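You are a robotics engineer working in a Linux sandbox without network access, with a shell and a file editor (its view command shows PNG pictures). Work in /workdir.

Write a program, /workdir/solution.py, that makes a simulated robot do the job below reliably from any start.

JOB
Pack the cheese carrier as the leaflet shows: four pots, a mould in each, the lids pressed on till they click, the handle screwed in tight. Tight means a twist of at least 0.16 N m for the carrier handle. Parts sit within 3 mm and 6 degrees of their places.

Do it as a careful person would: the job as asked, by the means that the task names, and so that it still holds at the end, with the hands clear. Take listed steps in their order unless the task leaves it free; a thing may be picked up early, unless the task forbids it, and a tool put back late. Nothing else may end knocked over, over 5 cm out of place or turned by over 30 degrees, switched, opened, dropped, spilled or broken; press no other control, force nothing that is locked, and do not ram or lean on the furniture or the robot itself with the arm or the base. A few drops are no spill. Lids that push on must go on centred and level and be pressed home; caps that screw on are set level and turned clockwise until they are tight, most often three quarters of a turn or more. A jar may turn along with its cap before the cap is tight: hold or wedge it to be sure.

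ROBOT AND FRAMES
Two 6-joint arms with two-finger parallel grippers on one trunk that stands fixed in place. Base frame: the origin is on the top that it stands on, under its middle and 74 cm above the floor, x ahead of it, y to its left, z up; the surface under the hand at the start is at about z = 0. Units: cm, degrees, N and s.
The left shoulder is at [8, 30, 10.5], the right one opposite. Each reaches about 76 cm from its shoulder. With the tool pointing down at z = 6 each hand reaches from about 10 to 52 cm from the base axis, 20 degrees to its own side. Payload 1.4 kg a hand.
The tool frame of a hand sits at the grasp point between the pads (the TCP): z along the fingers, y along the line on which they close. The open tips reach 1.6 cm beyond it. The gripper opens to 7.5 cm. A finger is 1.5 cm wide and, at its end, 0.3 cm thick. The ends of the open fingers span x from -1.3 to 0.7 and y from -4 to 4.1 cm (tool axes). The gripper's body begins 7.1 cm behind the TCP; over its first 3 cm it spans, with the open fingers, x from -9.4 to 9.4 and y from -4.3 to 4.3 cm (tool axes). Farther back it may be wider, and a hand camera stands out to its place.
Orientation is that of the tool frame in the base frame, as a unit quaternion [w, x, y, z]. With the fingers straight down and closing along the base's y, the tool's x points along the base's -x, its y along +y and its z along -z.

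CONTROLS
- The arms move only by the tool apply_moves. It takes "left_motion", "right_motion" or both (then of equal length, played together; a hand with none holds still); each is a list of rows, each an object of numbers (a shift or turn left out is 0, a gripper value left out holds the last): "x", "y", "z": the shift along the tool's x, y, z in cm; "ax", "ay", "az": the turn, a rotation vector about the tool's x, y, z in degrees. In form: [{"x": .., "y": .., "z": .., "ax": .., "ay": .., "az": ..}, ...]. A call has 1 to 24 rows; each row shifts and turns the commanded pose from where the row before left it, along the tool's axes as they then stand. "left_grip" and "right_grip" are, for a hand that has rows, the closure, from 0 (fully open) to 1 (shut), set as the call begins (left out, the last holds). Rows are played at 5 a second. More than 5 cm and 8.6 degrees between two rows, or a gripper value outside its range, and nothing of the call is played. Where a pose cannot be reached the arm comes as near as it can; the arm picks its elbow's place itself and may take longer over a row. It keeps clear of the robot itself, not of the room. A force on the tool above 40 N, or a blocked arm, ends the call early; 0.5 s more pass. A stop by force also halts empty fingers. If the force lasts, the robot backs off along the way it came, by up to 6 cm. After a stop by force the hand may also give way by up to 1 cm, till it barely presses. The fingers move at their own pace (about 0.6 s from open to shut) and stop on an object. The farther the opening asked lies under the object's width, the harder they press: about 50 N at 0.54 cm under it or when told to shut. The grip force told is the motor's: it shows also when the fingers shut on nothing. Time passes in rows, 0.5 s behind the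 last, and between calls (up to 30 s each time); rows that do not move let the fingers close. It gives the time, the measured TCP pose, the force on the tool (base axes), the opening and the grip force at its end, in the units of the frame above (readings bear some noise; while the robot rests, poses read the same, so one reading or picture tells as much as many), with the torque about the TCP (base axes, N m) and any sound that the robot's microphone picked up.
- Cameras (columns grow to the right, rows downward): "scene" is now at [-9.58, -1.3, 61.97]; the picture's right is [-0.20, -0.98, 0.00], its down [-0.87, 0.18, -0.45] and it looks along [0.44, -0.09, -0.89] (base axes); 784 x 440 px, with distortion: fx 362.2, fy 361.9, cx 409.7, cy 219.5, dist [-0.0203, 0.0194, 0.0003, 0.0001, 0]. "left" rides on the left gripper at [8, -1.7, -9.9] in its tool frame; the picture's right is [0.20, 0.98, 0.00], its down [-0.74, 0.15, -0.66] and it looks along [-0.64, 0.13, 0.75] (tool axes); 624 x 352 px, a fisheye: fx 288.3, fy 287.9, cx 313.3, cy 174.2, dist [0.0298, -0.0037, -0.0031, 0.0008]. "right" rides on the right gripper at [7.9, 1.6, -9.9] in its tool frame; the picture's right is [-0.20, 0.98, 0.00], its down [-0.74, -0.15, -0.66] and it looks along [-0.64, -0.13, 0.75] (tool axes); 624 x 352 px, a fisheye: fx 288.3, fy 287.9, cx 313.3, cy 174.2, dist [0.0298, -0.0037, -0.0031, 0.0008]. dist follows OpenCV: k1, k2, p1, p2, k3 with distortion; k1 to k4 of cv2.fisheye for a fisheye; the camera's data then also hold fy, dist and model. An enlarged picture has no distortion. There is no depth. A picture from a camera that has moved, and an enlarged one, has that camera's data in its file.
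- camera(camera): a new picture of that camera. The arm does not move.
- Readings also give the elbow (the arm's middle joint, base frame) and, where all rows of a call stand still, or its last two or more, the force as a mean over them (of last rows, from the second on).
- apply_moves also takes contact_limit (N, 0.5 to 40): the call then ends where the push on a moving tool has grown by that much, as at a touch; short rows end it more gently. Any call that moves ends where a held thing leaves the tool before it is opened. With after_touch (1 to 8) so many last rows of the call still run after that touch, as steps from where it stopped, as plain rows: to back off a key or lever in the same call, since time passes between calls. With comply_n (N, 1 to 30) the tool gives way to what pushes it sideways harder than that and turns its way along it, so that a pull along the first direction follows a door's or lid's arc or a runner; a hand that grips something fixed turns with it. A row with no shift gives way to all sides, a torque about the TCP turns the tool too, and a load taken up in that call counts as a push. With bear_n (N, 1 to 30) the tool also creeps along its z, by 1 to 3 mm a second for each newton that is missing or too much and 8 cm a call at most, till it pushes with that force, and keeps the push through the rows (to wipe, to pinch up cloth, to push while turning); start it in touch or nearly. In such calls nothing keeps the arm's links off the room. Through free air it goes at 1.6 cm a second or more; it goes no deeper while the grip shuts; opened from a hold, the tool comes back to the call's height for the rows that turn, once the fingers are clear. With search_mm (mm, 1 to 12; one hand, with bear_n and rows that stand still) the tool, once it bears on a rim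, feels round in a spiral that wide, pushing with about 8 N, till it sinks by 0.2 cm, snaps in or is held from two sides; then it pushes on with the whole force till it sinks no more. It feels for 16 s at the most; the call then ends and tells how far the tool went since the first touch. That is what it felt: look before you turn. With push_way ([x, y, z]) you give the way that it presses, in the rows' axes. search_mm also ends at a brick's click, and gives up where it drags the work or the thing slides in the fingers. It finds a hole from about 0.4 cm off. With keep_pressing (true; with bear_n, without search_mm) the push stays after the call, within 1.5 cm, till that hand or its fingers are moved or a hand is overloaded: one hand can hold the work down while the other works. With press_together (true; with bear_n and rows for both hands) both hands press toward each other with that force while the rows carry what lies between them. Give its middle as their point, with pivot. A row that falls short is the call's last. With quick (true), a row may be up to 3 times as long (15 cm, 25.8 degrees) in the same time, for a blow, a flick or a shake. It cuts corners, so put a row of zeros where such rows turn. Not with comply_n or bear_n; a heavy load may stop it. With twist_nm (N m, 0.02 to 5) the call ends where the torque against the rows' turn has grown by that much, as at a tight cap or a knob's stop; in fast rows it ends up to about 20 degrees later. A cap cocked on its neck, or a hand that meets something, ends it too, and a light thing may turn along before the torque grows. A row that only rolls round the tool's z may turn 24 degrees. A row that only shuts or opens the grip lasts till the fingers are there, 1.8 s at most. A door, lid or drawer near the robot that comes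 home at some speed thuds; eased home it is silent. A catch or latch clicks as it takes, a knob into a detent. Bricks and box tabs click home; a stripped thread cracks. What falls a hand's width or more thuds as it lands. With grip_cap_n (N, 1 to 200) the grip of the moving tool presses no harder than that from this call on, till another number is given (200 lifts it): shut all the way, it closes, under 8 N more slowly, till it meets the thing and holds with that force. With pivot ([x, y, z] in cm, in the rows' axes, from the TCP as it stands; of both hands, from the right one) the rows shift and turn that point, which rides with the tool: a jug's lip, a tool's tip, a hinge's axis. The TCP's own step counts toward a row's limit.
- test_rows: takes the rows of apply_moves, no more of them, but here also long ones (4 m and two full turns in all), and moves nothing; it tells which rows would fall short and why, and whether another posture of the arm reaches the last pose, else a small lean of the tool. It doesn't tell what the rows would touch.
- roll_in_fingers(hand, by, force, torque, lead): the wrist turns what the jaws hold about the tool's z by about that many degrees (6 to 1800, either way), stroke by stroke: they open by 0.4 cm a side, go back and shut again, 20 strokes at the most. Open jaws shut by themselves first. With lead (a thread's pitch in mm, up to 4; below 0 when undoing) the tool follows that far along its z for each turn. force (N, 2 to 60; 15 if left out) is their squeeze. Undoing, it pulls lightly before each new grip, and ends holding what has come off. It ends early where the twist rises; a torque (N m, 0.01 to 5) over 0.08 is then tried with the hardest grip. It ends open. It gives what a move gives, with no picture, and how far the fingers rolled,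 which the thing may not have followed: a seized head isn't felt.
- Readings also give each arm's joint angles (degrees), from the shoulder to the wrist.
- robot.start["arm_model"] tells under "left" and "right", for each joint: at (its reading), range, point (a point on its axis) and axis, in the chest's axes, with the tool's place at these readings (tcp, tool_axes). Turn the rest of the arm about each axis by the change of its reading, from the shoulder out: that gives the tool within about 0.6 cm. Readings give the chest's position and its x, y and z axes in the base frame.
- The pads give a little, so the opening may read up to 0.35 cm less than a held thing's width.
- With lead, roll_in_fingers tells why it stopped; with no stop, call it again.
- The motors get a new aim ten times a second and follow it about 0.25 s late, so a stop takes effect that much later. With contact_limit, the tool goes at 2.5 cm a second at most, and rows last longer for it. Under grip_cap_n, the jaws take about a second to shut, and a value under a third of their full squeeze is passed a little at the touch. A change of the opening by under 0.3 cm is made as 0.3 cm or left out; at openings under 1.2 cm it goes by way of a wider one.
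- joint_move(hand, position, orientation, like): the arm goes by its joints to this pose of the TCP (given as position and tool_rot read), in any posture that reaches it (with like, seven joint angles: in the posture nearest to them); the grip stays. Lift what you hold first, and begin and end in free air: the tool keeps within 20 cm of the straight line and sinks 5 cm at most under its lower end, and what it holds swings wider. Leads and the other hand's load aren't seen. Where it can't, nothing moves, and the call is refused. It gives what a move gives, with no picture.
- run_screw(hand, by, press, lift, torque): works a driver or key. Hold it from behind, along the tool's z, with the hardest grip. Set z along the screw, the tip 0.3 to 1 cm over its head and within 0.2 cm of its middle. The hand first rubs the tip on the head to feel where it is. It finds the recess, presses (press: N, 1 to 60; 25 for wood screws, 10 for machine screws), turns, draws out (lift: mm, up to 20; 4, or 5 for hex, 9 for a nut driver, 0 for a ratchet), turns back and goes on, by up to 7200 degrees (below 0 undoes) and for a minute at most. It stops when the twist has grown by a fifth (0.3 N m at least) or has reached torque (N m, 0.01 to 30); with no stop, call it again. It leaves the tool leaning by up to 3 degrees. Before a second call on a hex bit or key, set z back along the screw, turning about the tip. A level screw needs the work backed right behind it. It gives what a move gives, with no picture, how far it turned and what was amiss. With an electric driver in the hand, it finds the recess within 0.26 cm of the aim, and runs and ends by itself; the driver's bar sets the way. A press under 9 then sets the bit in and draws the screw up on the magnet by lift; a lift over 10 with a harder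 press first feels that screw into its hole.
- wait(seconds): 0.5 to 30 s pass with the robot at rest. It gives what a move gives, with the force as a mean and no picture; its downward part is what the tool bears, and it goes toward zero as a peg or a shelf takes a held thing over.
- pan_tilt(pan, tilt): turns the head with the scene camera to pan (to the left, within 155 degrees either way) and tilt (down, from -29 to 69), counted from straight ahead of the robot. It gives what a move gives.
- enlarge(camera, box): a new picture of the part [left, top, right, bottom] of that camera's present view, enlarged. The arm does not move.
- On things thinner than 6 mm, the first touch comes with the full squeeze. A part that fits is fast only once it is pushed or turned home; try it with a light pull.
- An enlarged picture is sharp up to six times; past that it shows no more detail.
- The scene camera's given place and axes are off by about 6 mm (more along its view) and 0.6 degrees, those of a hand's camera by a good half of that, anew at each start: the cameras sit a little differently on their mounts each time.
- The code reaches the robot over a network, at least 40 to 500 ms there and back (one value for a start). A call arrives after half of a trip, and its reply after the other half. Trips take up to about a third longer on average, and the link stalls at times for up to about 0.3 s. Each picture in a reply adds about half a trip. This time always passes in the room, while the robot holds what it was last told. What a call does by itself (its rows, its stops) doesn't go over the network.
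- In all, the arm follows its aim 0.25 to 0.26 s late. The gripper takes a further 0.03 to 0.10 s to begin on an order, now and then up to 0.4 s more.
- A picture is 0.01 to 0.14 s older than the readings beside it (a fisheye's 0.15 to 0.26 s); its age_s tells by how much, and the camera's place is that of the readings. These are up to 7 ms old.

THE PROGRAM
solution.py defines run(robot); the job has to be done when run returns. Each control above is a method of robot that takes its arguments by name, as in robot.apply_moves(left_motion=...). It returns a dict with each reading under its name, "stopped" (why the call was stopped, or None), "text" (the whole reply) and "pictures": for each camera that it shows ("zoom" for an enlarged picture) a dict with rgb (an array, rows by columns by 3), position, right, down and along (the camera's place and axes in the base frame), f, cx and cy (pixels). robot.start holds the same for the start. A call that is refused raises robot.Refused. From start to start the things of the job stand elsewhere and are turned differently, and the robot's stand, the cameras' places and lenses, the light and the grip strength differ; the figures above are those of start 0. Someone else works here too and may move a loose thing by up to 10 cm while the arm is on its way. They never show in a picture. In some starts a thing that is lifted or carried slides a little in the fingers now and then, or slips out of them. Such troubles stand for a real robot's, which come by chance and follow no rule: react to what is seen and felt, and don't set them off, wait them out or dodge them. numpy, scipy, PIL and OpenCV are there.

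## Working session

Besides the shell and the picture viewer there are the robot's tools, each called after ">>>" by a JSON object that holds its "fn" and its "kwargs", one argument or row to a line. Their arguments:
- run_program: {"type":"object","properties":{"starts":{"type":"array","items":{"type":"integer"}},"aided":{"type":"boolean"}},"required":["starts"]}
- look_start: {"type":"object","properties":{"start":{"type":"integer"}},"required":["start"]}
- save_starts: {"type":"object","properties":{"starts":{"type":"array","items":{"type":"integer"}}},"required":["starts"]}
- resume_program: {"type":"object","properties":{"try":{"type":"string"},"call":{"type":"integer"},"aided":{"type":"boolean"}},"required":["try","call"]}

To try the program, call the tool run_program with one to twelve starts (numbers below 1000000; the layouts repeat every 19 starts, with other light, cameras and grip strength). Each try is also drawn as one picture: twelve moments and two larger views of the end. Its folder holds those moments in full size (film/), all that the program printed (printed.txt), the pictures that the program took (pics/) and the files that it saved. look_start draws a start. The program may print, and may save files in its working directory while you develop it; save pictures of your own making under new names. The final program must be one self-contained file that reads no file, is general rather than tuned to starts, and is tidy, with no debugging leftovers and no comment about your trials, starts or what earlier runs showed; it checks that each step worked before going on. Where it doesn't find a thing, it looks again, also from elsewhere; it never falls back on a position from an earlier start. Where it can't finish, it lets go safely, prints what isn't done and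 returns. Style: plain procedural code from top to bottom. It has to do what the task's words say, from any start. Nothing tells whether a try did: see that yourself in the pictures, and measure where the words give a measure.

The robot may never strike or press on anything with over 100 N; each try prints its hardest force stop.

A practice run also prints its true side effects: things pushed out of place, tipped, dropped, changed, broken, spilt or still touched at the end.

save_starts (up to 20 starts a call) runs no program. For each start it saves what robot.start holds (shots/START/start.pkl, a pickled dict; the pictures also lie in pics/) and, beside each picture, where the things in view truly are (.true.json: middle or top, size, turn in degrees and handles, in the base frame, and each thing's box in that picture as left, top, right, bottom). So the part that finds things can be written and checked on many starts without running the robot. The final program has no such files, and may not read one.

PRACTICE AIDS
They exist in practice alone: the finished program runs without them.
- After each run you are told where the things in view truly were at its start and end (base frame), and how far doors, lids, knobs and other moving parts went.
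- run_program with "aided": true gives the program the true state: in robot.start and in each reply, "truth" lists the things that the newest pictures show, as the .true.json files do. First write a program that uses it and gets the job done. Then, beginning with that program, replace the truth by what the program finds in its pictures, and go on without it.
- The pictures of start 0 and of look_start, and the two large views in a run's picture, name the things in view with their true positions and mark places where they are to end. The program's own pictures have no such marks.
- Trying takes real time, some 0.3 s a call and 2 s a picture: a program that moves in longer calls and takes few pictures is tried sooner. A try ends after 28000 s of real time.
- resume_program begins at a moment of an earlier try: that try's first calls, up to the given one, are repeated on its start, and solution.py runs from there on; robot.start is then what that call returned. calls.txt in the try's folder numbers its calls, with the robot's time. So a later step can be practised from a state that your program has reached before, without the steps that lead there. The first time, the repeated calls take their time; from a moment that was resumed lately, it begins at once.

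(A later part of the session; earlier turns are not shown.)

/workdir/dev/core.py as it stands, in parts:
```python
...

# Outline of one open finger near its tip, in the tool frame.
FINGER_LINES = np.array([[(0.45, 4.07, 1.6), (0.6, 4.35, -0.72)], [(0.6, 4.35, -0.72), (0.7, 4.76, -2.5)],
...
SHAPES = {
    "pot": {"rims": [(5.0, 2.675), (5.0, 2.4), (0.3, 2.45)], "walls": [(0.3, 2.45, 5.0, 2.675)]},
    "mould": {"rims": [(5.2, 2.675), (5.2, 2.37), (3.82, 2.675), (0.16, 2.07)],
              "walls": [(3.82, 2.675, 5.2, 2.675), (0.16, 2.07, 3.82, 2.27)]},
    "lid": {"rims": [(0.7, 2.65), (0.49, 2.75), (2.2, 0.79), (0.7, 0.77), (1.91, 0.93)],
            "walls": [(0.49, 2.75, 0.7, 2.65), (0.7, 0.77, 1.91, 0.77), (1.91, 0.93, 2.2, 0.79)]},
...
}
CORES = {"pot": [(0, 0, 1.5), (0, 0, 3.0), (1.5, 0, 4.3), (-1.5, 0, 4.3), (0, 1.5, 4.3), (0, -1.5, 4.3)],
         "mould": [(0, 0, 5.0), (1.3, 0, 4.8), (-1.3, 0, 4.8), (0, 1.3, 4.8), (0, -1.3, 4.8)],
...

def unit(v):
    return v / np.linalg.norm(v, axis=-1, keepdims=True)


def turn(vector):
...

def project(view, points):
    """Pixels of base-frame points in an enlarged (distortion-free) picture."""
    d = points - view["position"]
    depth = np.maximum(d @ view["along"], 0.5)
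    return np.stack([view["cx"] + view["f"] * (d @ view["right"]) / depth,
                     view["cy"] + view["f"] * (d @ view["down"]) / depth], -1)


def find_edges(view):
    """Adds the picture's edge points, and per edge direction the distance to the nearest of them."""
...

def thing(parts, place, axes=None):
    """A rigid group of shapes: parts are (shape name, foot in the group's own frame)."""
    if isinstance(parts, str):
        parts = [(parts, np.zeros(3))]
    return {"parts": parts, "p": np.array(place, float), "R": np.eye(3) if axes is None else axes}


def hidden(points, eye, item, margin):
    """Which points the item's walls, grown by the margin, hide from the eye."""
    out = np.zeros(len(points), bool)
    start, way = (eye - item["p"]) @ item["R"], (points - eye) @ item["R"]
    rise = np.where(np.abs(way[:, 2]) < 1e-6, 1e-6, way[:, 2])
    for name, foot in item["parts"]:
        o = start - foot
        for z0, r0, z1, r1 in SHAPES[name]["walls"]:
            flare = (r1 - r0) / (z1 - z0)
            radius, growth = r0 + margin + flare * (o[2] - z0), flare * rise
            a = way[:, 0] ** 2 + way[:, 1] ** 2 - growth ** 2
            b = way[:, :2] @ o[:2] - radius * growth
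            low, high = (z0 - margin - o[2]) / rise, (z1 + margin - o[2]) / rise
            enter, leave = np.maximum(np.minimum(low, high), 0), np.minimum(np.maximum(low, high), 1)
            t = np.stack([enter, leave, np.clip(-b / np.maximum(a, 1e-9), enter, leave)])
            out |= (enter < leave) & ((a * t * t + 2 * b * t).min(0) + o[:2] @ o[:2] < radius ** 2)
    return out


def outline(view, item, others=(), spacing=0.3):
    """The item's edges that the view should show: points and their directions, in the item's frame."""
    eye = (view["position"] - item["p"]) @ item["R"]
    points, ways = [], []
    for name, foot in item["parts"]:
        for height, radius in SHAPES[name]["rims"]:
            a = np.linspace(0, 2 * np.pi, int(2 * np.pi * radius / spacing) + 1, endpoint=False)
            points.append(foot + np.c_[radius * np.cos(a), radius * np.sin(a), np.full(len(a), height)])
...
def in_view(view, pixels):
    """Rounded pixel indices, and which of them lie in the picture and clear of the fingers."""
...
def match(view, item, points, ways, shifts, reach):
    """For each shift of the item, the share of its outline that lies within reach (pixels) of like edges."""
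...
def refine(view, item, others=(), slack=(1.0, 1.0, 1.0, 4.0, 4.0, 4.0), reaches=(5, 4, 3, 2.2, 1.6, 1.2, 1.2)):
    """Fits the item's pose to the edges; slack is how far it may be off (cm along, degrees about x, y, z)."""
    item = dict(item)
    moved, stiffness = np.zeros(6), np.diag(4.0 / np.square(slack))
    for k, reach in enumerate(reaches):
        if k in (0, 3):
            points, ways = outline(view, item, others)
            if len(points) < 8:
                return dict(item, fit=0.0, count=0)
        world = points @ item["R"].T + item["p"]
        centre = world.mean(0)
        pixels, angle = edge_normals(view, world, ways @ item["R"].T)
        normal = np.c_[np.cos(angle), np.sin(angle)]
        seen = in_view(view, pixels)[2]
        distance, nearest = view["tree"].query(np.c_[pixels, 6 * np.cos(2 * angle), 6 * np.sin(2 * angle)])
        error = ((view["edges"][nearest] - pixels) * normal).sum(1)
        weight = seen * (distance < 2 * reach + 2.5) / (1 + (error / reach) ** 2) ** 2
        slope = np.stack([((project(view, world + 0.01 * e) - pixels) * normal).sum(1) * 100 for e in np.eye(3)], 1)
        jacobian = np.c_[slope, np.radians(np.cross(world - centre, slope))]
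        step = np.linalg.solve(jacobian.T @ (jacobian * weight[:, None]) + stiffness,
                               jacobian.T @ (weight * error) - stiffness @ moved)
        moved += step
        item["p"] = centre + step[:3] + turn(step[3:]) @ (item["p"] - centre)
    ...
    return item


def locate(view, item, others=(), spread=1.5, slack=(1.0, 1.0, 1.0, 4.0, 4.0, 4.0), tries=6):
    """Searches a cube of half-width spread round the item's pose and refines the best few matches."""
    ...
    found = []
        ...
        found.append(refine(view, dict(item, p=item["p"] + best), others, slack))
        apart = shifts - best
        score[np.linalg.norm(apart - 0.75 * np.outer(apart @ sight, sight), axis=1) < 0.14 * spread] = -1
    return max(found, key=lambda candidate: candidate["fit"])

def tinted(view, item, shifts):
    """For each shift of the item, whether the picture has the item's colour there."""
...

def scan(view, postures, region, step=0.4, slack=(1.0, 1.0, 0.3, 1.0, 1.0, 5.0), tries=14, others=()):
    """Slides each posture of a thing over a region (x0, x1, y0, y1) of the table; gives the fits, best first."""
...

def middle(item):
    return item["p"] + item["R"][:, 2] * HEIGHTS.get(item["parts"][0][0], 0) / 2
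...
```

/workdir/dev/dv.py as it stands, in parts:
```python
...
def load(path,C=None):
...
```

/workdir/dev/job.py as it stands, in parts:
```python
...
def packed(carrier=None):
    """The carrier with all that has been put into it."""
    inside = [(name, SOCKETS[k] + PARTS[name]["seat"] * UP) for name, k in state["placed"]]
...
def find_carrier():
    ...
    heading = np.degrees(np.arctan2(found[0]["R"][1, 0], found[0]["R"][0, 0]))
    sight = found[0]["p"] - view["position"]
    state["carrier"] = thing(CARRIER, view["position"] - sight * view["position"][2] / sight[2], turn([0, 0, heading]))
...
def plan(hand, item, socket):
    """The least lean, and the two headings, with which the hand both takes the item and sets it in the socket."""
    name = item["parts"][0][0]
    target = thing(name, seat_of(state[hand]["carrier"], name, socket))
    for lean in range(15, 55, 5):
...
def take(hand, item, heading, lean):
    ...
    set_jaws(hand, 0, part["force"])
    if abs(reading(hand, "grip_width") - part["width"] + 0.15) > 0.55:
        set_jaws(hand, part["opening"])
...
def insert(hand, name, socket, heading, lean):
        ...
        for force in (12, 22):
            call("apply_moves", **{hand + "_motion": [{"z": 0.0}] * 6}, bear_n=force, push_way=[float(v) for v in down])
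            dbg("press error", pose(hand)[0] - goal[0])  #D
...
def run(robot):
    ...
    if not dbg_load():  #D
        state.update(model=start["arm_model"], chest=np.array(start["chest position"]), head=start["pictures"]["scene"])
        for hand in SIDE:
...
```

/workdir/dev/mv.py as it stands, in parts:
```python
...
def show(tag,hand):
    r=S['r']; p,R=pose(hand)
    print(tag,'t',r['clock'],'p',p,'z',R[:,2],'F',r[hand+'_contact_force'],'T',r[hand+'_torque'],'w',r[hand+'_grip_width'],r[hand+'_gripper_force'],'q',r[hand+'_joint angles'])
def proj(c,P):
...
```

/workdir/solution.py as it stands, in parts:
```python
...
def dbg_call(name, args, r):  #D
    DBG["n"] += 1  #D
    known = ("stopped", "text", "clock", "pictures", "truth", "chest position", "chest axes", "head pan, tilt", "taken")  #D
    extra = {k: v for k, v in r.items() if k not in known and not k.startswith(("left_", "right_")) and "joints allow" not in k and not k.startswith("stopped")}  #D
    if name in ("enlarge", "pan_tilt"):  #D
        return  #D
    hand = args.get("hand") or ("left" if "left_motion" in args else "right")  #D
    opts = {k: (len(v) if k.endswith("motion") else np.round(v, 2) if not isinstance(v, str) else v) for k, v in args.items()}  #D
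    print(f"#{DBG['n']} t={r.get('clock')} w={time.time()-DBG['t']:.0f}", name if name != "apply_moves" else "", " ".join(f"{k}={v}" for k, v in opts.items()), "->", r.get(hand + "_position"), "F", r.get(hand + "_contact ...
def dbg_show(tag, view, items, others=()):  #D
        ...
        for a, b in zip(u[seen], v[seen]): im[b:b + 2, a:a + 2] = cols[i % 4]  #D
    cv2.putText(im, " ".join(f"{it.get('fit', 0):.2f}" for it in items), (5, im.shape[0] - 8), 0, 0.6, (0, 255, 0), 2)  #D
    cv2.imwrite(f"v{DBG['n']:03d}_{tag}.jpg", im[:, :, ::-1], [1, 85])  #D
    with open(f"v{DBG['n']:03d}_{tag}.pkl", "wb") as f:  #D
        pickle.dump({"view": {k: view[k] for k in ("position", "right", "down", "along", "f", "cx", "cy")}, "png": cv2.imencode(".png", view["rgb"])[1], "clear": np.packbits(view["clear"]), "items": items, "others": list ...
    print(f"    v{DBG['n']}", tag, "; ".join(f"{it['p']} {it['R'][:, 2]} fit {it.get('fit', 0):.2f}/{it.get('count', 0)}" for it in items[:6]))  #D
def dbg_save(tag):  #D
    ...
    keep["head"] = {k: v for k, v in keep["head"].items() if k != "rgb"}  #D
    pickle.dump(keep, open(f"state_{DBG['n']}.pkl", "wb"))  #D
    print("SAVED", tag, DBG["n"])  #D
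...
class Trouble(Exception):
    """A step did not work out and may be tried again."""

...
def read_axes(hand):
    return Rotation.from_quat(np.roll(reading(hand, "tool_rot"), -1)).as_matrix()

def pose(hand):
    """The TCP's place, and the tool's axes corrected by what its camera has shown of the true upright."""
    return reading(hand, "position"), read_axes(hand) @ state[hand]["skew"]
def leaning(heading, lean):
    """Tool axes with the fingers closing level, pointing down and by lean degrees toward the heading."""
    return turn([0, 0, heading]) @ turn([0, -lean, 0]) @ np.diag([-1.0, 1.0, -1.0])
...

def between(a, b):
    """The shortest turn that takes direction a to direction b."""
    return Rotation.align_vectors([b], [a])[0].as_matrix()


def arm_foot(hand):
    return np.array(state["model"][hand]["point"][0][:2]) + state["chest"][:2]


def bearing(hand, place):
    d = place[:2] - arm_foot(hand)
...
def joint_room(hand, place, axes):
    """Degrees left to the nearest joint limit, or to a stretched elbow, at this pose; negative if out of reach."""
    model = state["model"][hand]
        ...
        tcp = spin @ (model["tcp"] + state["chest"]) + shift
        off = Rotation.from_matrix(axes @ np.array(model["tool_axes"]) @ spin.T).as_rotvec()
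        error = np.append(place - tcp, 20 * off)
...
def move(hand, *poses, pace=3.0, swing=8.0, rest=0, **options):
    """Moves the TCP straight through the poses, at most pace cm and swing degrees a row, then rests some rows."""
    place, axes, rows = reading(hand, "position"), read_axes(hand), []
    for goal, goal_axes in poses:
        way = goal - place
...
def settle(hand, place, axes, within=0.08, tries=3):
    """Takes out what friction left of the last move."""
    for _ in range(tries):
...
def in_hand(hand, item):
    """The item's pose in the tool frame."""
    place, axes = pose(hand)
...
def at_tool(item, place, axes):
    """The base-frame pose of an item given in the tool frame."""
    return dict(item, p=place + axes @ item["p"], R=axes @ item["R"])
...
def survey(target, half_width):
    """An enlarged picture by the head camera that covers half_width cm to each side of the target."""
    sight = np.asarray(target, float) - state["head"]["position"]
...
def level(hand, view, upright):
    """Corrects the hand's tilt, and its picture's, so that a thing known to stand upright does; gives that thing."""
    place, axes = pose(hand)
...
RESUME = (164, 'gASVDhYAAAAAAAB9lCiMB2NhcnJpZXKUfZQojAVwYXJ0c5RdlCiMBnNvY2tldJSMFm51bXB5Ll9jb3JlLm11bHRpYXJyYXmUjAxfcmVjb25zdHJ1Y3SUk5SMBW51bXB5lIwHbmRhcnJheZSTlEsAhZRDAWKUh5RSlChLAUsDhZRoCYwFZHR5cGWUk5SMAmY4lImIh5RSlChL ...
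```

View /tmp/s.jpg

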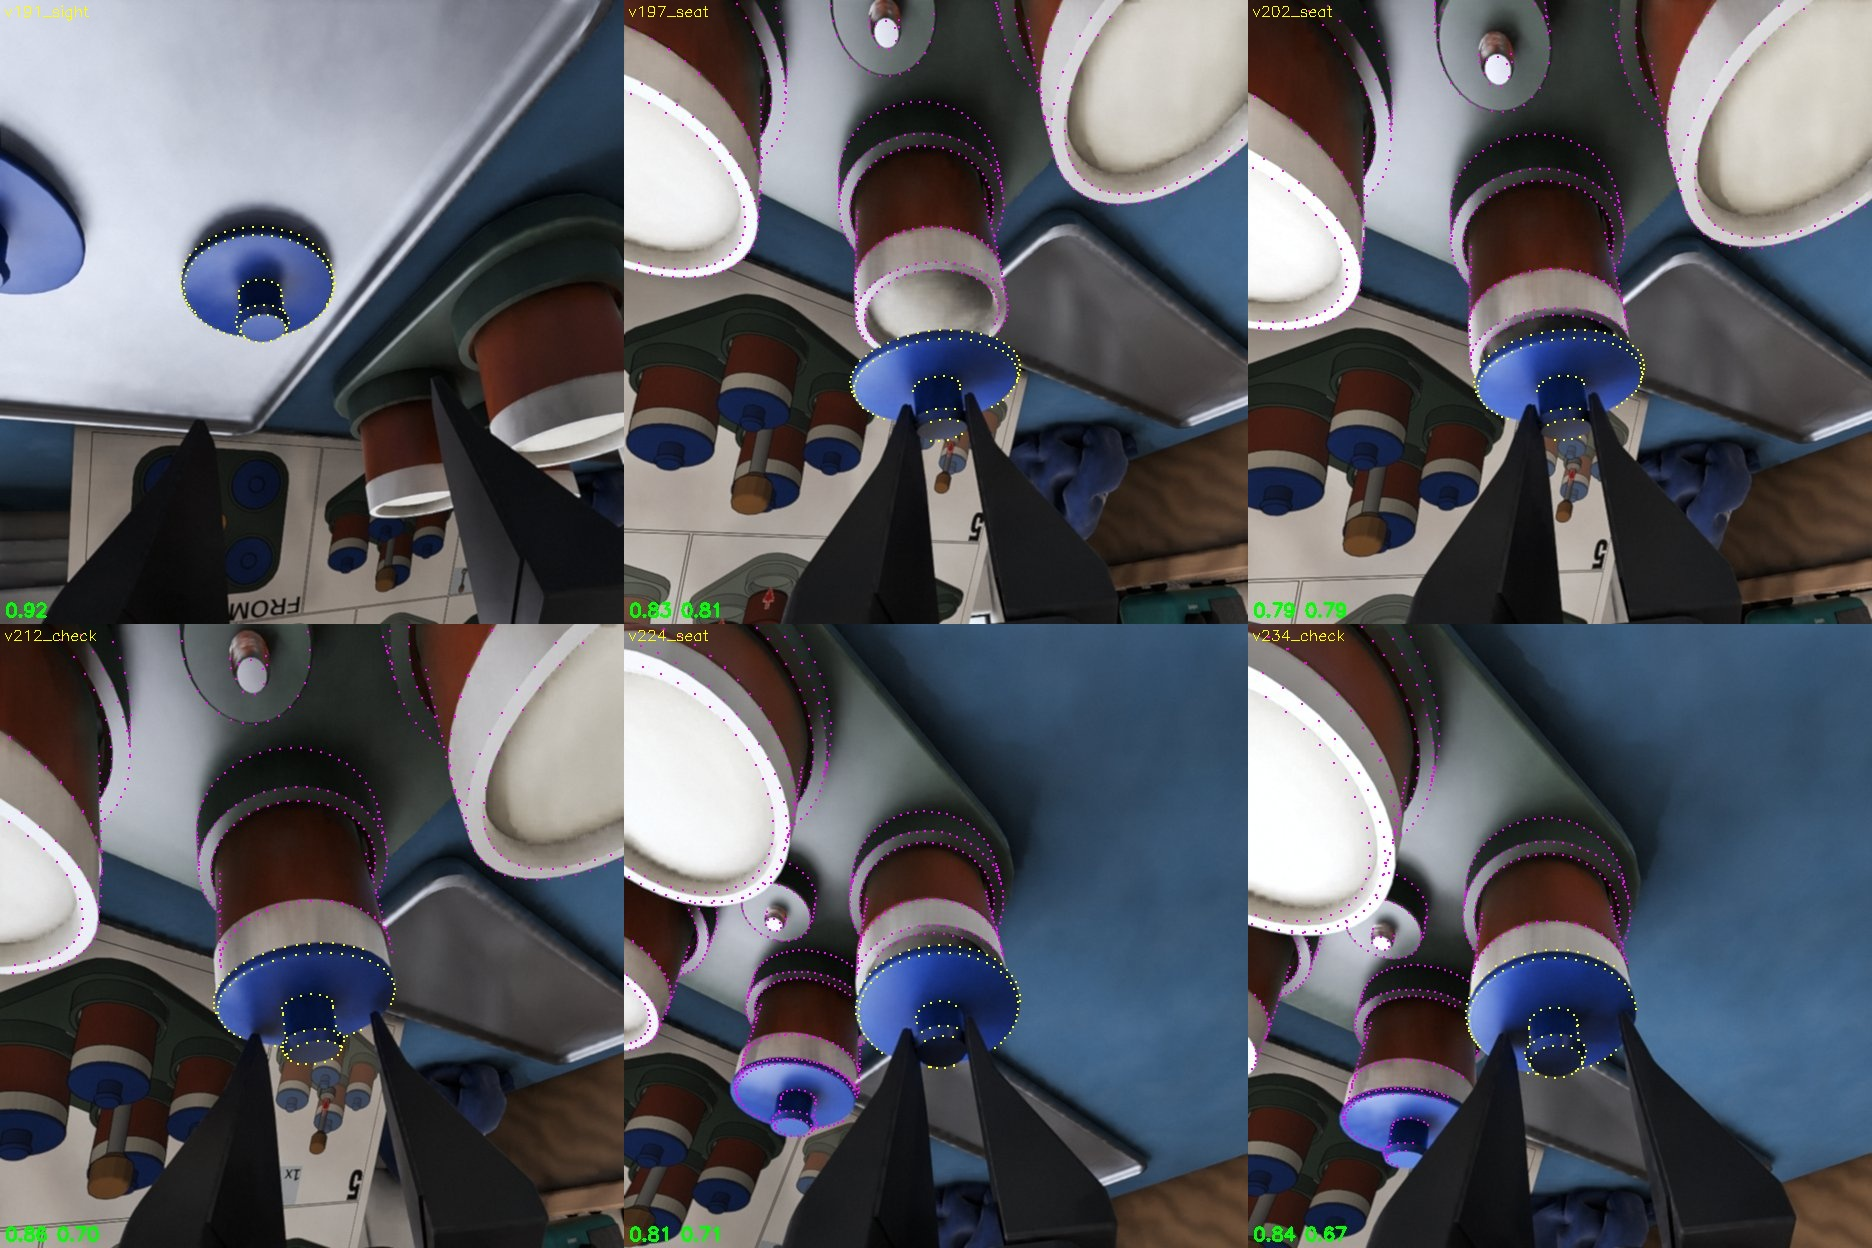

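View /tmp/t.jpg

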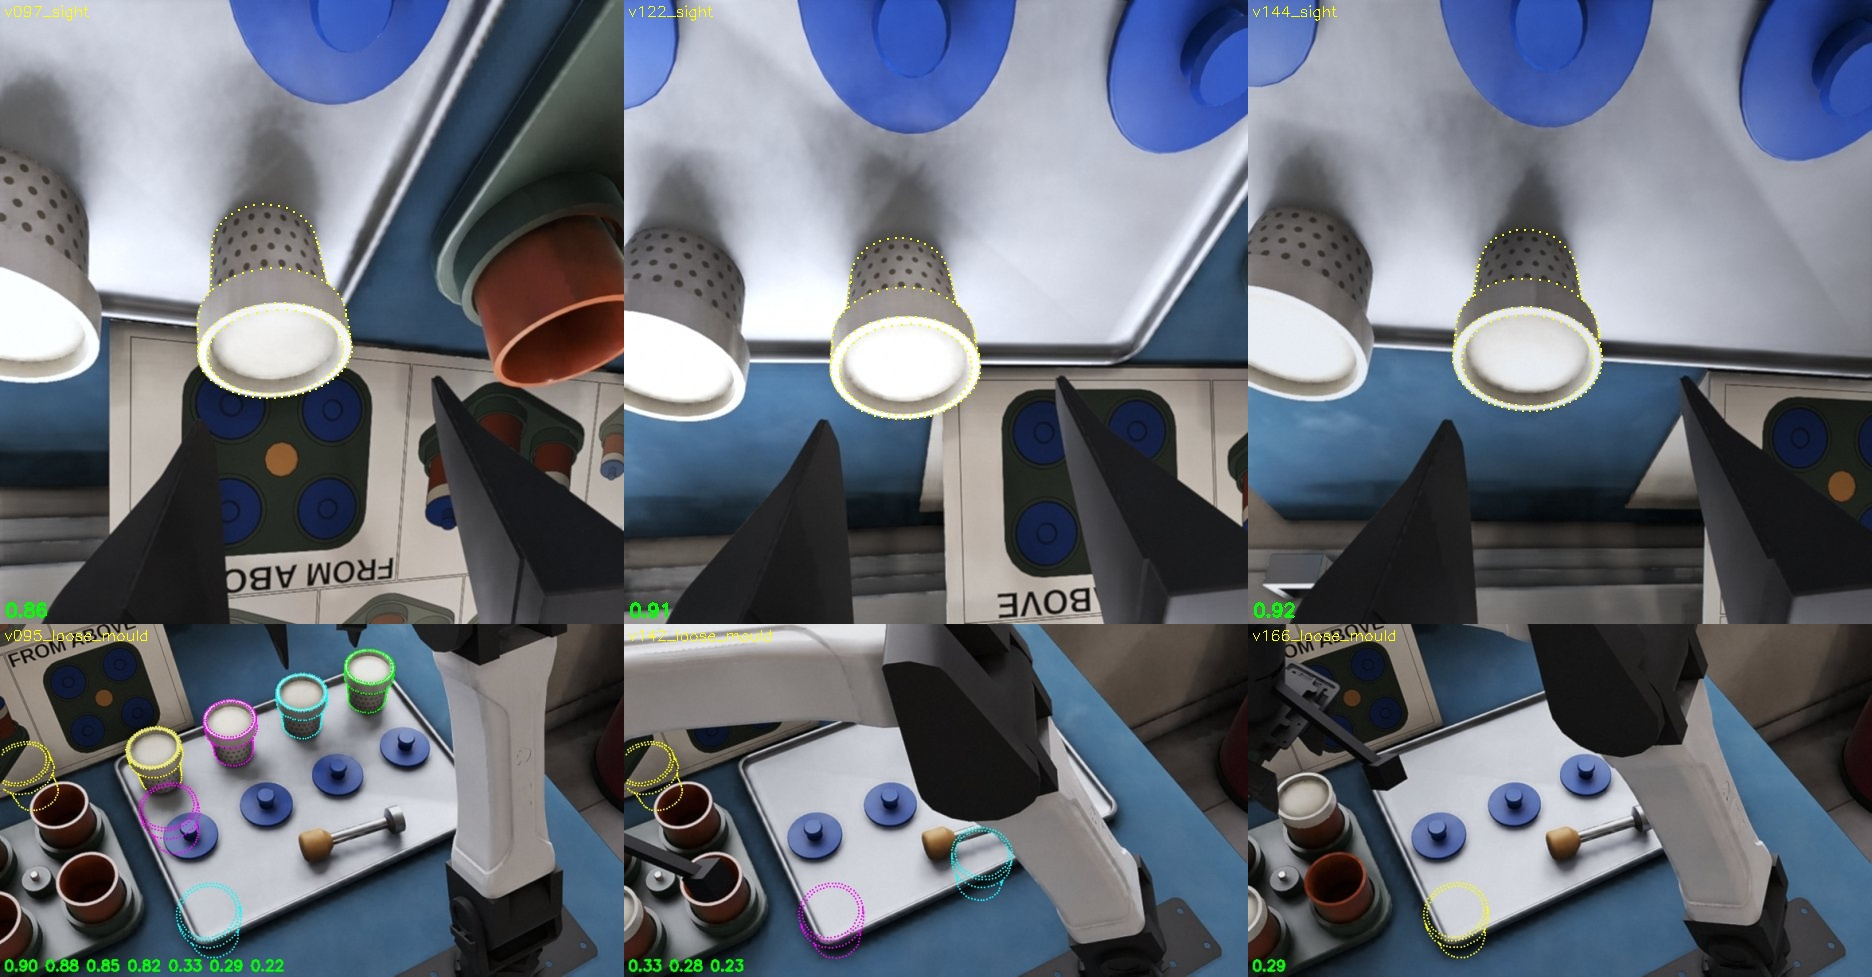

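```bash
cd /workdir/dev; cp core.py core_old.py; cp arm.py arm_old.py; cp job.py job_old.py
python - <<'E'
s=open('core.py').read()
head='''"""Packs the cheese carrier: pots, moulds, lids and handle. Units are cm, degrees and N, in the base frame."""
import cv2
import numpy as np
from scipy.ndimage import map_coordinates
from scipy.spatial import cKDTree
from scipy.spatial.transform import Rotation

# ---------------------------------------------------------------- the things

UP = np.array([0.0, 0.0, 1.0])

# Per part: its hand, number and height; what it goes onto, its foot's height over the carrier's plate and how deep it
# goes in; where it is gripped when it stands and when it lies (height on the part, depth on the pad, width there);
# and the tilt from which it settles upright by itself.
PARTS = {
    "pot": dict(hand="left", count=4, height=5.0, onto="socket", seat=0.0, depth=1.6,
                standing=(4.0, 0.3, 5.35), lying=(3.3, 0.3, 5.25), steady=27),
    "mould": dict(hand="right", count=4, height=5.2, onto="pot", seat=1.2, depth=3.82,
                  standing=(4.55, 0.3, 5.35), lying=(4.4, 0.3, 5.35), steady=22),
    "lid": dict(hand="right", count=4, height=2.2, onto="mould", seat=6.0, depth=0.4,
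                standing=(1.9, 0.75, 1.85), lying=(0.6, 0.7, 5.5), steady=70),
    "handle": dict(hand="right", count=1, height=10.5, onto="boss", seat=1.56, depth=0.8,
                   standing=(9.35, 0.2, 2.9), lying=(9.3, 0.65, 2.9), steady=0),
}

# The four sockets and the middle of the carrier's plate.
PLACES = np.array([(4.39, 4.39, 1.4), (4.39, -4.39, 1.4), (-4.39, 4.39, 1.4), (-4.39, -4.39, 1.4), (0.0, 0.0, 1.4)])
MIDDLE = 4
CARRIER = [("boss" if k == MIDDLE else "socket", foot) for k, foot in enumerate(PLACES)]

'''
body=s[s.index('# Outline of one open finger'):s.index('def middle(item)')]
body=body.replace('''CORES = {''','''
# Spots on each part that show its colour.
CORES = {''').replace('''def unit(v):''','''def unit(v):''')
geo='''def thing(parts, place, axes=None):
    """A rigid group of shapes: one shape's name, or a list of (name, foot in the group's own frame)."""
    if isinstance(parts, str):
        parts = [(parts, np.zeros(3))]
    return {"name": parts[0][0], "parts": parts, "p": np.array(place, float), "R": np.eye(3) if axes is None else axes}


def middle(item):
    return item["p"] + item["R"][:, 2] * (PARTS[item["name"]]["height"] / 2 if item["name"] in PARTS else 0)


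def apart(one, other):
    return np.linalg.norm(middle(one) - middle(other))


def tilt_of(item):
    return np.degrees(np.arccos(np.clip(item["R"][2, 2], -1, 1)))


def lowest(item):
    axis = item["R"][:, 2]
    return item["p"][2] + min(z * axis[2] - r * np.hypot(*axis[:2]) for z, r in SHAPES[item["name"]]["rims"] + [(0, 1)])


def resting(name, tilt, heading, spot):
    """The part tipped toward the heading, with its middle over the spot and its lowest point at the spot's height."""
    item = thing(name, np.zeros(3), turn([0, 0, heading]) @ turn([0, tilt, 0]))
    return dict(item, p=spot - np.append(middle(item)[:2], lowest(item)))


# ---------------------------------------------------------------- finding things in pictures

'''
a=body.index('def thing('); b=body.index('def hidden(')
body=body[:a]+body[b:]
between='''def between(a, b):
    """The shortest turn that takes direction a to direction b."""
    return Rotation.align_vectors([b], [a])[0].as_matrix()


def compass(direction):
    return np.degrees(np.arctan2(direction[1], direction[0]))


'''
body=body.replace('def project(',between+geo+'def project(')
body=body.replace('''    name = item["parts"][0][0]
    if name not in CORES:''','''    name = item["name"]
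    if name not in CORES:''')
a=body.index('def scan(')
body=body[:a]+'''def scan(view, postures, centre, half, slack, others=(), tries=14, step=0.4):
    """Slides each posture of a thing over the table, half (x, y) to each side of the centre; gives the best fits."""
    tile = np.arange(-5.0, 5.0, step)
    shifts = np.stack(np.meshgrid(tile, tile, [0.0]), -1).reshape(-1, 3)
    peaks = []
    for x in centre[0] + np.arange(5 - half[0], half[0], 10.0):
        for y in centre[1] + np.arange(5 - half[1], half[1], 10.0):
            for posture in postures:
                probe = dict(posture, p=posture["p"] + [x, y, 0])
                likely = shifts[tinted(view, probe, shifts)]
                depth = (probe["p"] - view["position"]) @ view["along"]
                if len(likely) and depth > 5:
                    points, ways = outline(view, probe, spacing=0.6)
                    score = match(view, probe, points, ways, likely, max(3.0, view["f"] * step / depth))
                    while score.max() > 0.25:
                        best = likely[score.argmax()]
                        peaks.append((score.max(), dict(probe, p=probe["p"] + best)))
                        score[np.linalg.norm(likely - best, axis=1) < 4] = 0
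    chosen = []
    for _, item in sorted(peaks, key=lambda peak: -peak[0]):
        if len(chosen) < tries and sum(apart(item, c) < 2.5 for c in chosen) < min(len(postures), 5):
            chosen.append(item)
    found = []
    for item in sorted((refine(view, c, others, slack) for c in chosen), key=lambda c: -c["fit"]):
        if tinted(view, item, np.zeros((1, 3)))[0] and all(apart(item, c) > 3.5 for c in found):
            found.append(item)
    return found
'''
body=body.replace('''        apart = shifts - best
        score[np.linalg.norm(apart - 0.75 * np.outer(apart @ sight, sight), axis=1) < 0.14 * spread] = -1''','''        off = shifts - best
        score[np.linalg.norm(off - 0.75 * np.outer(off @ sight, sight), axis=1) < 0.14 * spread] = -1''')
body=body.replace('''            points, ways = outline(view, item, others)
            if len(points) < 8:''','''            points, ways = outline(view, item, others)
            if len(points) < 30:''')
open('core.py','w').write(head+body)
E
cat > dbg.py <<'E'


import pickle, time, os, signal  #D
np.set_printoptions(precision=2, suppress=True, linewidth=200)  #D
DBG = {"n": 0, "t": time.time(), "log": [], "first": 0}  #D
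def dbg_alarm(*a):  #D
    print("WATCHDOG", flush=True); dbg_flush(); os._exit(3)  #D
signal.signal(signal.SIGALRM, dbg_alarm); signal.alarm(WALL)  #D
def dbg_flush():  #D
    pickle.dump(DBG["log"], open("log.pkl", "wb"))  #D
def dbg(*a):  #D
    print("   ", *[round(x, 2) if isinstance(x, float) else x for x in a])  #D
def dbg_call(name, args, r):  #D
    DBG["n"] += 1  #D
    if time.time() - DBG["t"] > WALL or DBG["n"] - DBG["first"] > 1200: dbg_alarm()  #D
    known = ("stopped", "text", "clock", "pictures", "truth", "chest position", "chest axes", "head pan, tilt", "taken")  #D
    extra = {k: v for k, v in r.items() if k not in known and not k.startswith(("left_", "right_", "stopped")) and "joints allow" not in k}  #D
    if name in ("enlarge", "pan_tilt"):  #D
        return  #D
    DBG["log"].append((DBG["n"], name, args, {k: v for k, v in r.items() if k != "pictures"}))  #D
    hand = args.get("hand") or ("left" if "left_motion" in args else "right")  #D
    opts = {k: (len(v) if k.endswith("motion") else np.round(v, 2) if not isinstance(v, str) else v) for k, v in args.items()}  #D
    print(f"#{DBG['n']} t={r.get('clock')} w={time.time()-DBG['t']:.0f}", name if name != "apply_moves" else "", " ".join(f"{k}={v}" for k, v in opts.items()), "->", r.get(hand + "_position"), "F", r.get(hand + "_contact_force"), "T", r.get(hand + "_torque"), "w", r.get(hand + "_grip_width"), r.get(hand + "_gripper_force"), ("STOP " + str(r["stopped"])) if r["stopped"] else "", extra or "")  #D
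def dbg_show(tag, view, items, others=()):  #D
    im = view["rgb"].copy()  #D
    cols = [(255, 255, 0), (255, 0, 255), (0, 255, 255), (0, 255, 0)]  #D
    for i, it in enumerate(items):  #D
        P, _ = outline(view, it, [o for o in list(items) + list(others) if o is not it])  #D
        u, v, seen = in_view(view, project(view, P @ it["R"].T + it["p"]))  #D
        for a, b in zip(u[seen], v[seen]): im[b:b + 2, a:a + 2] = cols[i % 4]  #D
    cv2.putText(im, " ".join(f"{it.get('fit', 0):.2f}" for it in items), (5, im.shape[0] - 8), 0, 0.6, (0, 255, 0), 2)  #D
    cv2.imwrite(f"v{DBG['n']:03d}_{tag}.jpg", im[:, :, ::-1], [1, 85])  #D
    with open(f"v{DBG['n']:03d}_{tag}.pkl", "wb") as f:  #D
        pickle.dump({"view": {k: view[k] for k in ("position", "right", "down", "along", "f", "cx", "cy")}, "png": cv2.imencode(".png", view["rgb"])[1], "clear": np.packbits(view["clear"]), "items": items, "others": list(others)}, f)  #D
    print(f"    v{DBG['n']}", tag, "; ".join(f"{it['p']} {it['R'][:, 2]} fit {it.get('fit', 0):.2f}/{it.get('count', 0)}" for it in items[:6]))  #D
def dbg_save(tag):  #D
    keep = {k: v for k, v in state.items() if k not in ("robot", "reading")}  #D
    keep["head"] = {k: v for k, v in keep["head"].items() if k != "rgb"}  #D
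    keep["reading"] = {k: v for k, v in state["reading"].items() if k not in ("pictures", "arm_model")}  #D
    pickle.dump(keep, open(f"state_{DBG['n']}.pkl", "wb")); dbg_flush()  #D
    print("SAVED", tag, DBG["n"], flush=True)  #D
def dbg_load():  #D
    if RESUME is None: return False  #D
    import base64  #D
    state.update(pickle.loads(base64.b64decode(RESUME[1]))); DBG["n"] = DBG["first"] = RESUME[0]  #D
    return True  #D
E
cat > build.py <<'E'
import sys,base64,re,os
os.chdir('/workdir/dev')
parts=[a for a in sys.argv[1:] if a.endswith('.py')] or ['job.py']
res=[a for a in sys.argv[1:] if a.endswith('.pkl')]
wall=[int(a) for a in sys.argv[1:] if a.isdigit()] or [2100]
s=open('core.py').read()+f'WALL = {wall[0]}  #D\n'+''.join(open(f).read() for f in ['dbg.py','arm.py']+parts)
r='None'
if res: r=repr((int(re.findall(r'state_(\d+)',res[0])[0]),base64.b64encode(open(res[0],'rb').read()).decode()))
s+=f'RESUME = {r}  #D\n'
if 'final' in sys.argv:
    s=''.join(open(f).read() for f in ['core.py','arm.py']+parts)
    s=''.join(l for l in s.splitlines(True) if not l.rstrip().endswith('#D'))
compile(s,'solution.py','exec')
open('/workdir/dev/built.py' if 'test' in sys.argv else '/workdir/solution.py','w').write(s)
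E
cat > arm.py <<'E'


# ---------------------------------------------------------------- arms

state = {}
SIDE = {"left": 1, "right": -1}
JOINTS = [0, 1, 3, 4, 5, 6]
STIFFNESS = np.array([80.0, 80.0, 80.0, 40.0, 10.0, 10.0]) * 100  # of the joints, N cm per radian
OPEN = 7.5
SQUEEZE = 35
# One finger as balls (x, y from its pad, z, radius) and as slices (z, front x, back x, thickness).
FINGER_BALLS = np.array([(0.05, 0.15, 1.3, 0.35), (-0.3, 0.25, 0.0, 0.55), (-1.0, 0.4, -2.0, 1.0),
                         (-0.3, 1.0, -4.7, 1.2), (-4.2, 0.8, -5.0, 1.2), (-8.0, 0.8, -7.0, 1.4)])
FINGER_SLICES = ((1.7, 0.5, -0.45, 0.35), (-0.7, 0.65, -2.3, 0.65), (-6.3, 1.0, -7.0, 2.3))


class Trouble(Exception):
    """A step did not work out and may be tried again."""


def call(name, **arguments):
    try:
        reply = getattr(state["robot"], name)(**arguments)
    except state["robot"].Refused as refusal:
        raise Trouble(f"{name} was refused: {refusal}")
    if "clock" in reply:
        state["reading"] = reply
    state["heard"] += str(reply.get("heard", ""))
    dbg_call(name, arguments, reply)  #D
    return reply


def reading(hand, name):
    return np.array(state["reading"][hand + "_" + name], float)


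def read_axes(hand):
    return Rotation.from_quat(np.roll(reading(hand, "tool_rot"), -1)).as_matrix()


def pose(hand):
    """The TCP's place, and the tool's axes corrected by what its camera has shown of the true upright."""
    return reading(hand, "position"), read_axes(hand) @ state[hand]["skew"]


def leaning(heading, lean):
    """Tool axes with the fingers closing level, pointing down and by lean degrees toward the heading."""
    return turn([0, 0, heading]) @ turn([0, -lean, 0]) @ np.diag([-1.0, 1.0, -1.0])


def heading_of(axes):
    return compass(axes[:, 1]) - 90


def wrapped(angle):
    return (angle + 180) % 360 - 180


def arm_foot(hand):
    return np.array(state["model"][hand]["point"][0][:2]) + state["chest"][:2]


def bearing(hand, place):
    return compass(place[:2] - arm_foot(hand))


def chain(hand, angles):
    """The TCP's place, the tool's axes and the Jacobian at these joint angles."""
    model = state["model"][hand]
    spin, shift, lines = np.eye(3), np.zeros(3), []
    for joint, angle in zip(JOINTS, angles):
        point, axle = model["point"][joint] + state["chest"], np.array(model["axis"][joint])
        lines.append((spin @ point + shift, spin @ axle))
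        step = turn(axle * (angle - model["at"][joint]))
        spin, shift = spin @ step, shift + spin @ (point - step @ point)
    tcp = spin @ (model["tcp"] + state["chest"]) + shift
    points, axles = np.array(lines).transpose(1, 0, 2)
    return tcp, spin @ np.array(model["tool_axes"]).T, np.c_[np.cross(axles, tcp - points), axles].T


def joint_room(hand, place, axes):
    """Degrees left to the nearest joint limit, or to a stretched elbow, at this pose; negative if out of reach."""
    limits = np.array(state["model"][hand]["range"])[JOINTS]
    limits[2, 0] = 40.0
    axes, swing = axes @ state[hand]["skew"].T, bearing(hand, place)
    spins = np.array(state["model"][hand]["axis"])[:, 2]
    roll = np.clip(wrapped(heading_of(axes) - swing), -110, 110)
    angles = np.array([swing * np.sign(spins[0]), 15.0, 90.0, 50.0, 90.0, roll * SIDE[hand]])
    weights = np.repeat([1.0, 20.0], 3)
    for _ in range(25):
        tcp, tool, jacobian = chain(hand, angles)
        error = weights * np.append(place - tcp, Rotation.from_matrix(axes @ tool.T).as_rotvec())
        if np.linalg.norm(error) < 0.1:
            dbg_angles[:] = angles  #D
            return float(np.minimum(angles - limits[:, 0], limits[:, 1] - angles).min())
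        jacobian = weights[:, None] * jacobian
        step = np.degrees(np.linalg.solve(jacobian.T @ jacobian + 0.5 * np.eye(6), jacobian.T @ error))
        angles += step * min(1.0, 30 / np.abs(step).max())
    return -90.0
dbg_angles = np.zeros(6)  #D


def move(hand, *poses, pace=3.0, swing=8.0, rest=0, opening=None, **limits):
    """Moves the TCP straight through the poses, at most pace cm and swing degrees a row, then rests some rows.

    Tells whether one of the given limits stopped it."""
    place, axes, rows = reading(hand, "position"), read_axes(hand), []
    for goal, goal_axes in poses:
        way = goal - place
        spin = Rotation.from_matrix(axes.T @ goal_axes @ state[hand]["skew"].T).as_rotvec(degrees=True)
        count = int(max(1, np.ceil(np.linalg.norm(way) / pace), np.ceil(np.linalg.norm(spin) / swing)))
        for _ in range(count):
            rows.append(dict(zip(("x", "y", "z", "ax", "ay", "az"), (np.append(way @ axes, spin) / count).tolist())))
            axes = axes @ turn(spin / count)
        place = goal
    rows += [{"z": 0.0}] * rest
    jaws = {} if opening is None else {hand + "_grip": 1 - opening / OPEN}
    for first in range(0, len(rows), 24):
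        stopped = call("apply_moves", **{hand + "_motion": rows[first:first + 24]}, **jaws, **limits)["stopped"]
        if state[hand]["held"] and ("left the tool" in str(stopped) or not gripping(hand)):
            state["dropped"], state[hand]["held"] = state[hand]["held"]["name"], None
            raise Trouble(f"the {state['dropped']} slipped out of the fingers")
        if stopped:
            state[hand]["wound"] = np.zeros(6)
            if not limits:
                raise Trouble(f"a move was cut short ({stopped})")
            return True
    return False


def settle(hand, place, axes, within=0.08, tries=3):
    """Takes out what friction left of the last move."""
    for _ in range(tries):
        now, now_axes = pose(hand)
        if np.linalg.norm(now - place) < within and Rotation.from_matrix(now_axes.T @ axes).magnitude() < 0.02:
            return
        move(hand, (place, axes))


def spring(hand, force):
    """How far the command has to lie beyond the tool (cm, degrees) for the soft joints to push straight down."""
    jacobian = chain(hand, reading(hand, "joint angles")[JOINTS])[2]
    give = jacobian @ (-force * jacobian[2] / STIFFNESS)
    return np.append(give[:3], np.degrees(give[3:]))


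def press(hand, force, over=None):
    """Pushes down on what the hand touches with about this force, steering the TCP back over the given place."""
    place, axes = pose(hand)
    more = spring(hand, force) - state[hand]["wound"]
    state[hand]["wound"] = state[hand]["wound"] + more
    drift = 0 if over is None else (over - place) * [1, 1, 0]
    move(hand, (place + more[:3] + drift, turn(more[3:]) @ axes), pace=0.7, rest=1)


def set_jaws(hand, opening, force=200):
    call("apply_moves", **{hand + "_motion": [{"z": 0.0}], hand + "_grip": 1 - opening / OPEN}, grip_cap_n=force)


def gripping(hand):
    return reading(hand, "gripper_force") > 3 and reading(hand, "grip_width") > 0.8


def rise(hand, by, **options):
    place, axes = pose(hand)
    move(hand, (place + by * UP, axes), pace=1.5, **options)


def in_hand(hand, item):
    """The item's pose in the tool frame."""
    place, axes = pose(hand)
    return dict(item, p=(item["p"] - place) @ axes, R=axes.T @ item["R"])


def at_tool(item, place, axes):
    """The base-frame pose of an item given in the tool frame."""
    return dict(item, p=place + axes @ item["p"], R=axes @ item["R"])


def packed(carrier):
    """The carrier with all that has been put into it."""
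    return dict(carrier, parts=CARRIER + [(name, PLACES[k] + PARTS[name]["seat"] * UP) for name, k in state["placed"]])


def loose(name):
    return [item for item in state["loose"] if item["name"] == name]


def missing(name):
    """How many parts of this kind are neither packed, held nor known to lie somewhere."""
    held = state[PARTS[name]["hand"]]["held"]
    names = [kind for kind, _ in state["placed"]] + [item["name"] for item in state["loose"] + [held] if item]
    return PARTS[name]["count"] - names.count(name)


def obstacles(hand, skip=None):
    """The robot's own feet and what is known to be on the table, as upright posts (x, y, radius, top)."""
    posts = [(*arm_foot(side), 5.5, 16.0) for side in SIDE] + [(*state["chest"][:2], 6.0, 60.0)]
    items = [item for item in state["loose"] if not skip or apart(item, skip) > 3]
    for item in items + ([packed(state[hand]["carrier"])] if state[hand]["carrier"] else []):
        for name, foot in item["parts"]:
            for z0, r0, z1, r1 in SHAPES[name]["walls"]:
                for z in np.linspace(z0, z1, 3) if tilt_of(item) > 20 else (z1,):
                    x, y, top = item["p"] + item["R"] @ (foot + z * UP)
                    posts.append((x, y, max(r0, r1), top + max(r0, r1) * np.hypot(*item["R"][:2, 2])))
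    return np.array(posts)


def with_floor(posts, height):
    return np.vstack([posts, (0, 0, 200, height)])


def clearance(hand, place, axes, opening, posts, held=None):
    """The least gap between the posts and the fingers, the hand's camera or a held part."""
    finger = FINGER_BALLS + [0, opening / 2, 0, 0]
    balls = [finger, finger * [1, -1, 1, 1], [(8.3, -1.7 * SIDE[hand], -10.3, 1.9)]]
    a = np.linspace(0, 2 * np.pi, 8, endpoint=False)
    for height, radius in SHAPES[held["name"]]["rims"] if held else ():
        rim = np.c_[radius * np.cos(a), radius * np.sin(a), 0 * a + height]
        balls.append(np.c_[rim @ held["R"].T + held["p"], 0 * a + 0.2])
    balls = np.vstack(balls)
    centres = balls[:, :3] @ axes.T + place
    beside = np.linalg.norm(centres[:, None, :2] - posts[:, :2], axis=2) - posts[:, 2]
    above = centres[:, 2:] - posts[:, 3]
    gaps = np.hypot(np.maximum(beside, 0), np.maximum(above, 0)) + np.minimum(np.maximum(beside, above), 0)
    return float((gaps.min(1) - balls[:, 3]).min())


def travel(hand, place, axes, opening=None):
    """Goes to a pose up, across and down, no higher than it takes to clear what stands between."""
    (start, start_axes), held, foot = pose(hand), state[hand]["held"], arm_foot(hand)
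    first, last = bearing(hand, start), bearing(hand, place)
    swing = last + wrapped(heading_of(axes) - last) - first - wrapped(heading_of(start_axes) - first)
    lean = Rotation.from_matrix(start_axes.T @ turn([0, 0, -swing]) @ axes).as_rotvec(degrees=True)
    count = int(np.ceil(max(np.linalg.norm((place - start)[:2]) / 3, np.hypot(swing, np.linalg.norm(lean)) / 8, 1)))
    nearest = min(np.linalg.norm(start[:2] - foot), np.linalg.norm(place[:2] - foot), 24.0)
    all_known = held and missing("pot" if hand == "left" else "mould") <= 0
    posts = obstacles(hand)
    posts = with_floor(posts[posts[:, 3] < 15], 2.8 if all_known else 5.8)
    width = max(float(reading(hand, "grip_width")), opening or 0)
    route, heights = [], []
    for share in np.linspace(0, 1, count + 1):
        out = (start + share * (place - start))[:2] - foot
        spot = foot + unit(out) * max(np.linalg.norm(out), nearest)
        tool = turn([0, 0, share * swing]) @ start_axes @ turn(share * lean)
        height = min(start[2], place[2])
        while height < 26 and clearance(hand, np.append(spot, height), tool, width, posts, held) < 1.2:
            height += 0.4
        route.append((spot, tool))
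        heights.append(height)
    heights = np.array([max(heights[max(k - 1, 0):k + 2]) for k in range(count + 1)])
    heights[[0, -1]] = np.maximum(heights[[0, -1]], (start[2], place[2]))
    heights = np.minimum(np.maximum.accumulate(heights), np.maximum.accumulate(heights[::-1])[::-1])
    stops = [(np.append(spot, height), tool) for (spot, tool), height in zip(route, heights)]
    leave = [stops[0]] * 2 if heights[0] > start[2] + 0.3 else []
    arrive = [stops[-1], (place, axes)] if heights[-1] > place[2] + 0.1 else []
    move(hand, *leave, *stops[1:], *arrive, pace=3.5, swing=8.4, rest=1, opening=opening)


def park(hand, outward=40, distance=22):
    heading = SIDE[hand] * outward
    place = np.append(arm_foot(hand), 17.0) + turn([0, 0, heading]) @ [distance, 0, 0]
    travel(hand, place, leaning(heading, 10), OPEN)


# ---------------------------------------------------------------- cameras

CLOSE, WIDE, WIDEST = (150, 0, 470, 200), (115, 0, 505, 250), (60, 0, 564, 300)


def survey(target, half_width):
    """An enlarged picture by the head camera that covers half_width cm to each side of the target."""
    head = state["head"]
    sight = target - head["position"]
    tilt = np.degrees(np.arctan2(-sight[2], np.hypot(sight[0], sight[1])))
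    call("pan_tilt", pan=float(compass(sight)), tilt=float(min(tilt, 68.0)))
    half = min(head["f"] * half_width / np.linalg.norm(sight), 340.0)
    box = [head["cx"] - half, head["cy"] - 0.56 * half, head["cx"] + half, head["cy"] + 0.56 * half]
    view = dict(call("enlarge", camera="scene", box=[int(edge) for edge in box])["pictures"]["zoom"])
    find_edges(view)
    return view


def look(hand, box=CLOSE):
    """An enlarged picture by a hand's camera, placed by where it shows the fingertips, with the fingers masked."""
    view = dict(call("enlarge", camera=hand, box=list(box))["pictures"]["zoom"])
    find_edges(view)
    mounts, opening = state[hand]["mounts"], float(reading(hand, "grip_width"))
    place, axes = pose(hand)
    view["position"] = (view["position"] - place) @ read_axes(hand)
    for key in ("right", "down", "along"):
        view[key] = view[key] @ read_axes(hand)
    if opening > OPEN - 0.1 and len(mounts) < 5:
        tips = locate(view, thing("fingers", np.zeros(3)), spread=1.1, slack=(0.4, 0.4, 0.4, 0.2, 0.2, 0.2), tries=10)
        dbg("tips", tips["p"], tips["fit"])  #D
        if tips["fit"] > 0.55:
            mounts.append(tips["p"])
    if mounts:
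        view["position"] = view["position"] - np.median(mounts, axis=0)
    covered = np.zeros(view["clear"].shape, np.uint8)
    for side in (-1, 1):
        slices = [[(x, side * (opening / 2 + y), z) for x in (front, back) for y in (0, thick)]
                  for z, front, back, thick in FINGER_SLICES]
        for near, far in zip(slices, slices[1:]):
            cv2.fillConvexPoly(covered, cv2.convexHull(project(view, np.array(near + far)).astype(np.int32)), 1)
    view["clear"] = cv2.dilate(covered, np.ones((9, 9), np.uint8)) == 0
    view["position"] = place + axes @ view["position"]
    for key in ("right", "down", "along"):
        view[key] = axes @ view[key]
    return view


def level(hand, view, upright):
    """Corrects the hand's tilt, and its picture's, so that a thing known to stand upright does; gives that thing."""
    place, axes = pose(hand)
    fix = between(upright["R"][:, 2], UP)
    state[hand]["skew"] = Rotation.from_matrix(read_axes(hand).T @ fix @ axes).as_matrix()
    state[hand]["levelled"] = True
    view["position"] = place + fix @ (view["position"] - place)
    for key in ("right", "down", "along"):
        view[key] = fix @ view[key]
    dbg("level", Rotation.from_matrix(fix).as_rotvec(degrees=True), "skew", Rotation.from_matrix(state[hand]["skew"]).as_rotvec(degrees=True))  #D
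    return dict(upright, p=place + fix @ (upright["p"] - place), R=fix @ upright["R"])
E
python - <<E
import pickle
d=pickle.load(open('/workdir/shots/7/start.pkl','rb'))
for k,v in d['arm_model']['left'].items(): print(k,v)
E
cat t1.py
```

```text
at [0.39, 25.89, 0.0, 75.53, 80.1, 89.68, 0.4]
range [[-148.0, 173.0], [-88.0, 118.0], [0.0, 0.0], [2.0, 175.0], [-88.0, 88.0], [2.0, 178.0], [-118.0, 118.0]]
point [[6.0, 30.0, -4.09], [8.0, 29.98, 0.0], [8.0, 29.98, 0.0], [19.53, 29.9, 23.75], [44.73, 29.73, 24.79], [48.48, 29.71, 17.28], [44.44, 29.72, 13.86]]
axis [[0.0, 0.0, -1.0], [0.0069, 1.0, 0.0], [0.0, 0.0, 0.0], [0.0069, 1.0, 0.0], [0.0069, 1.0, 0.0], [0.9996, -0.0069, -0.0265], [0.0265, 0.0054, 0.9996]]
slides [False, False, False, False, False, False, False]
tcp [39.69, 29.64, 0.88]
tool_axes [[-0.9997, -0.0002, 0.0265], [-0.0003, 1.0, -0.0054], [-0.0265, -0.0054, -0.9996]]
import sys,pickle,time; sys.path.insert(0,'/workdir')
import solution as S, numpy as np, kin
st=pickle.load(open('../shots/0/start.pkl','rb'))
S.state.update(model=st['arm_model'],chest=np.array(st['chest position']),left={'skew':np.eye(3),'held':None},right={'skew':np.eye(3),'held':None})
for h in('left','right'):
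    for hd,ln in((0,0),(60,20),(-90,-30),(100,-30),(-100,40)):
        p=np.array([30,30*S.SIDE[h],6.]); t=time.time(); print(h,hd,ln,round(S.joint_room(h,p,S.leaning(hd,ln)),1),round(time.time()-t,4),kin.ik(h,p,S.leaning(hd,ln))[0],S.heading_of(S.leaning(hd,ln)))
```

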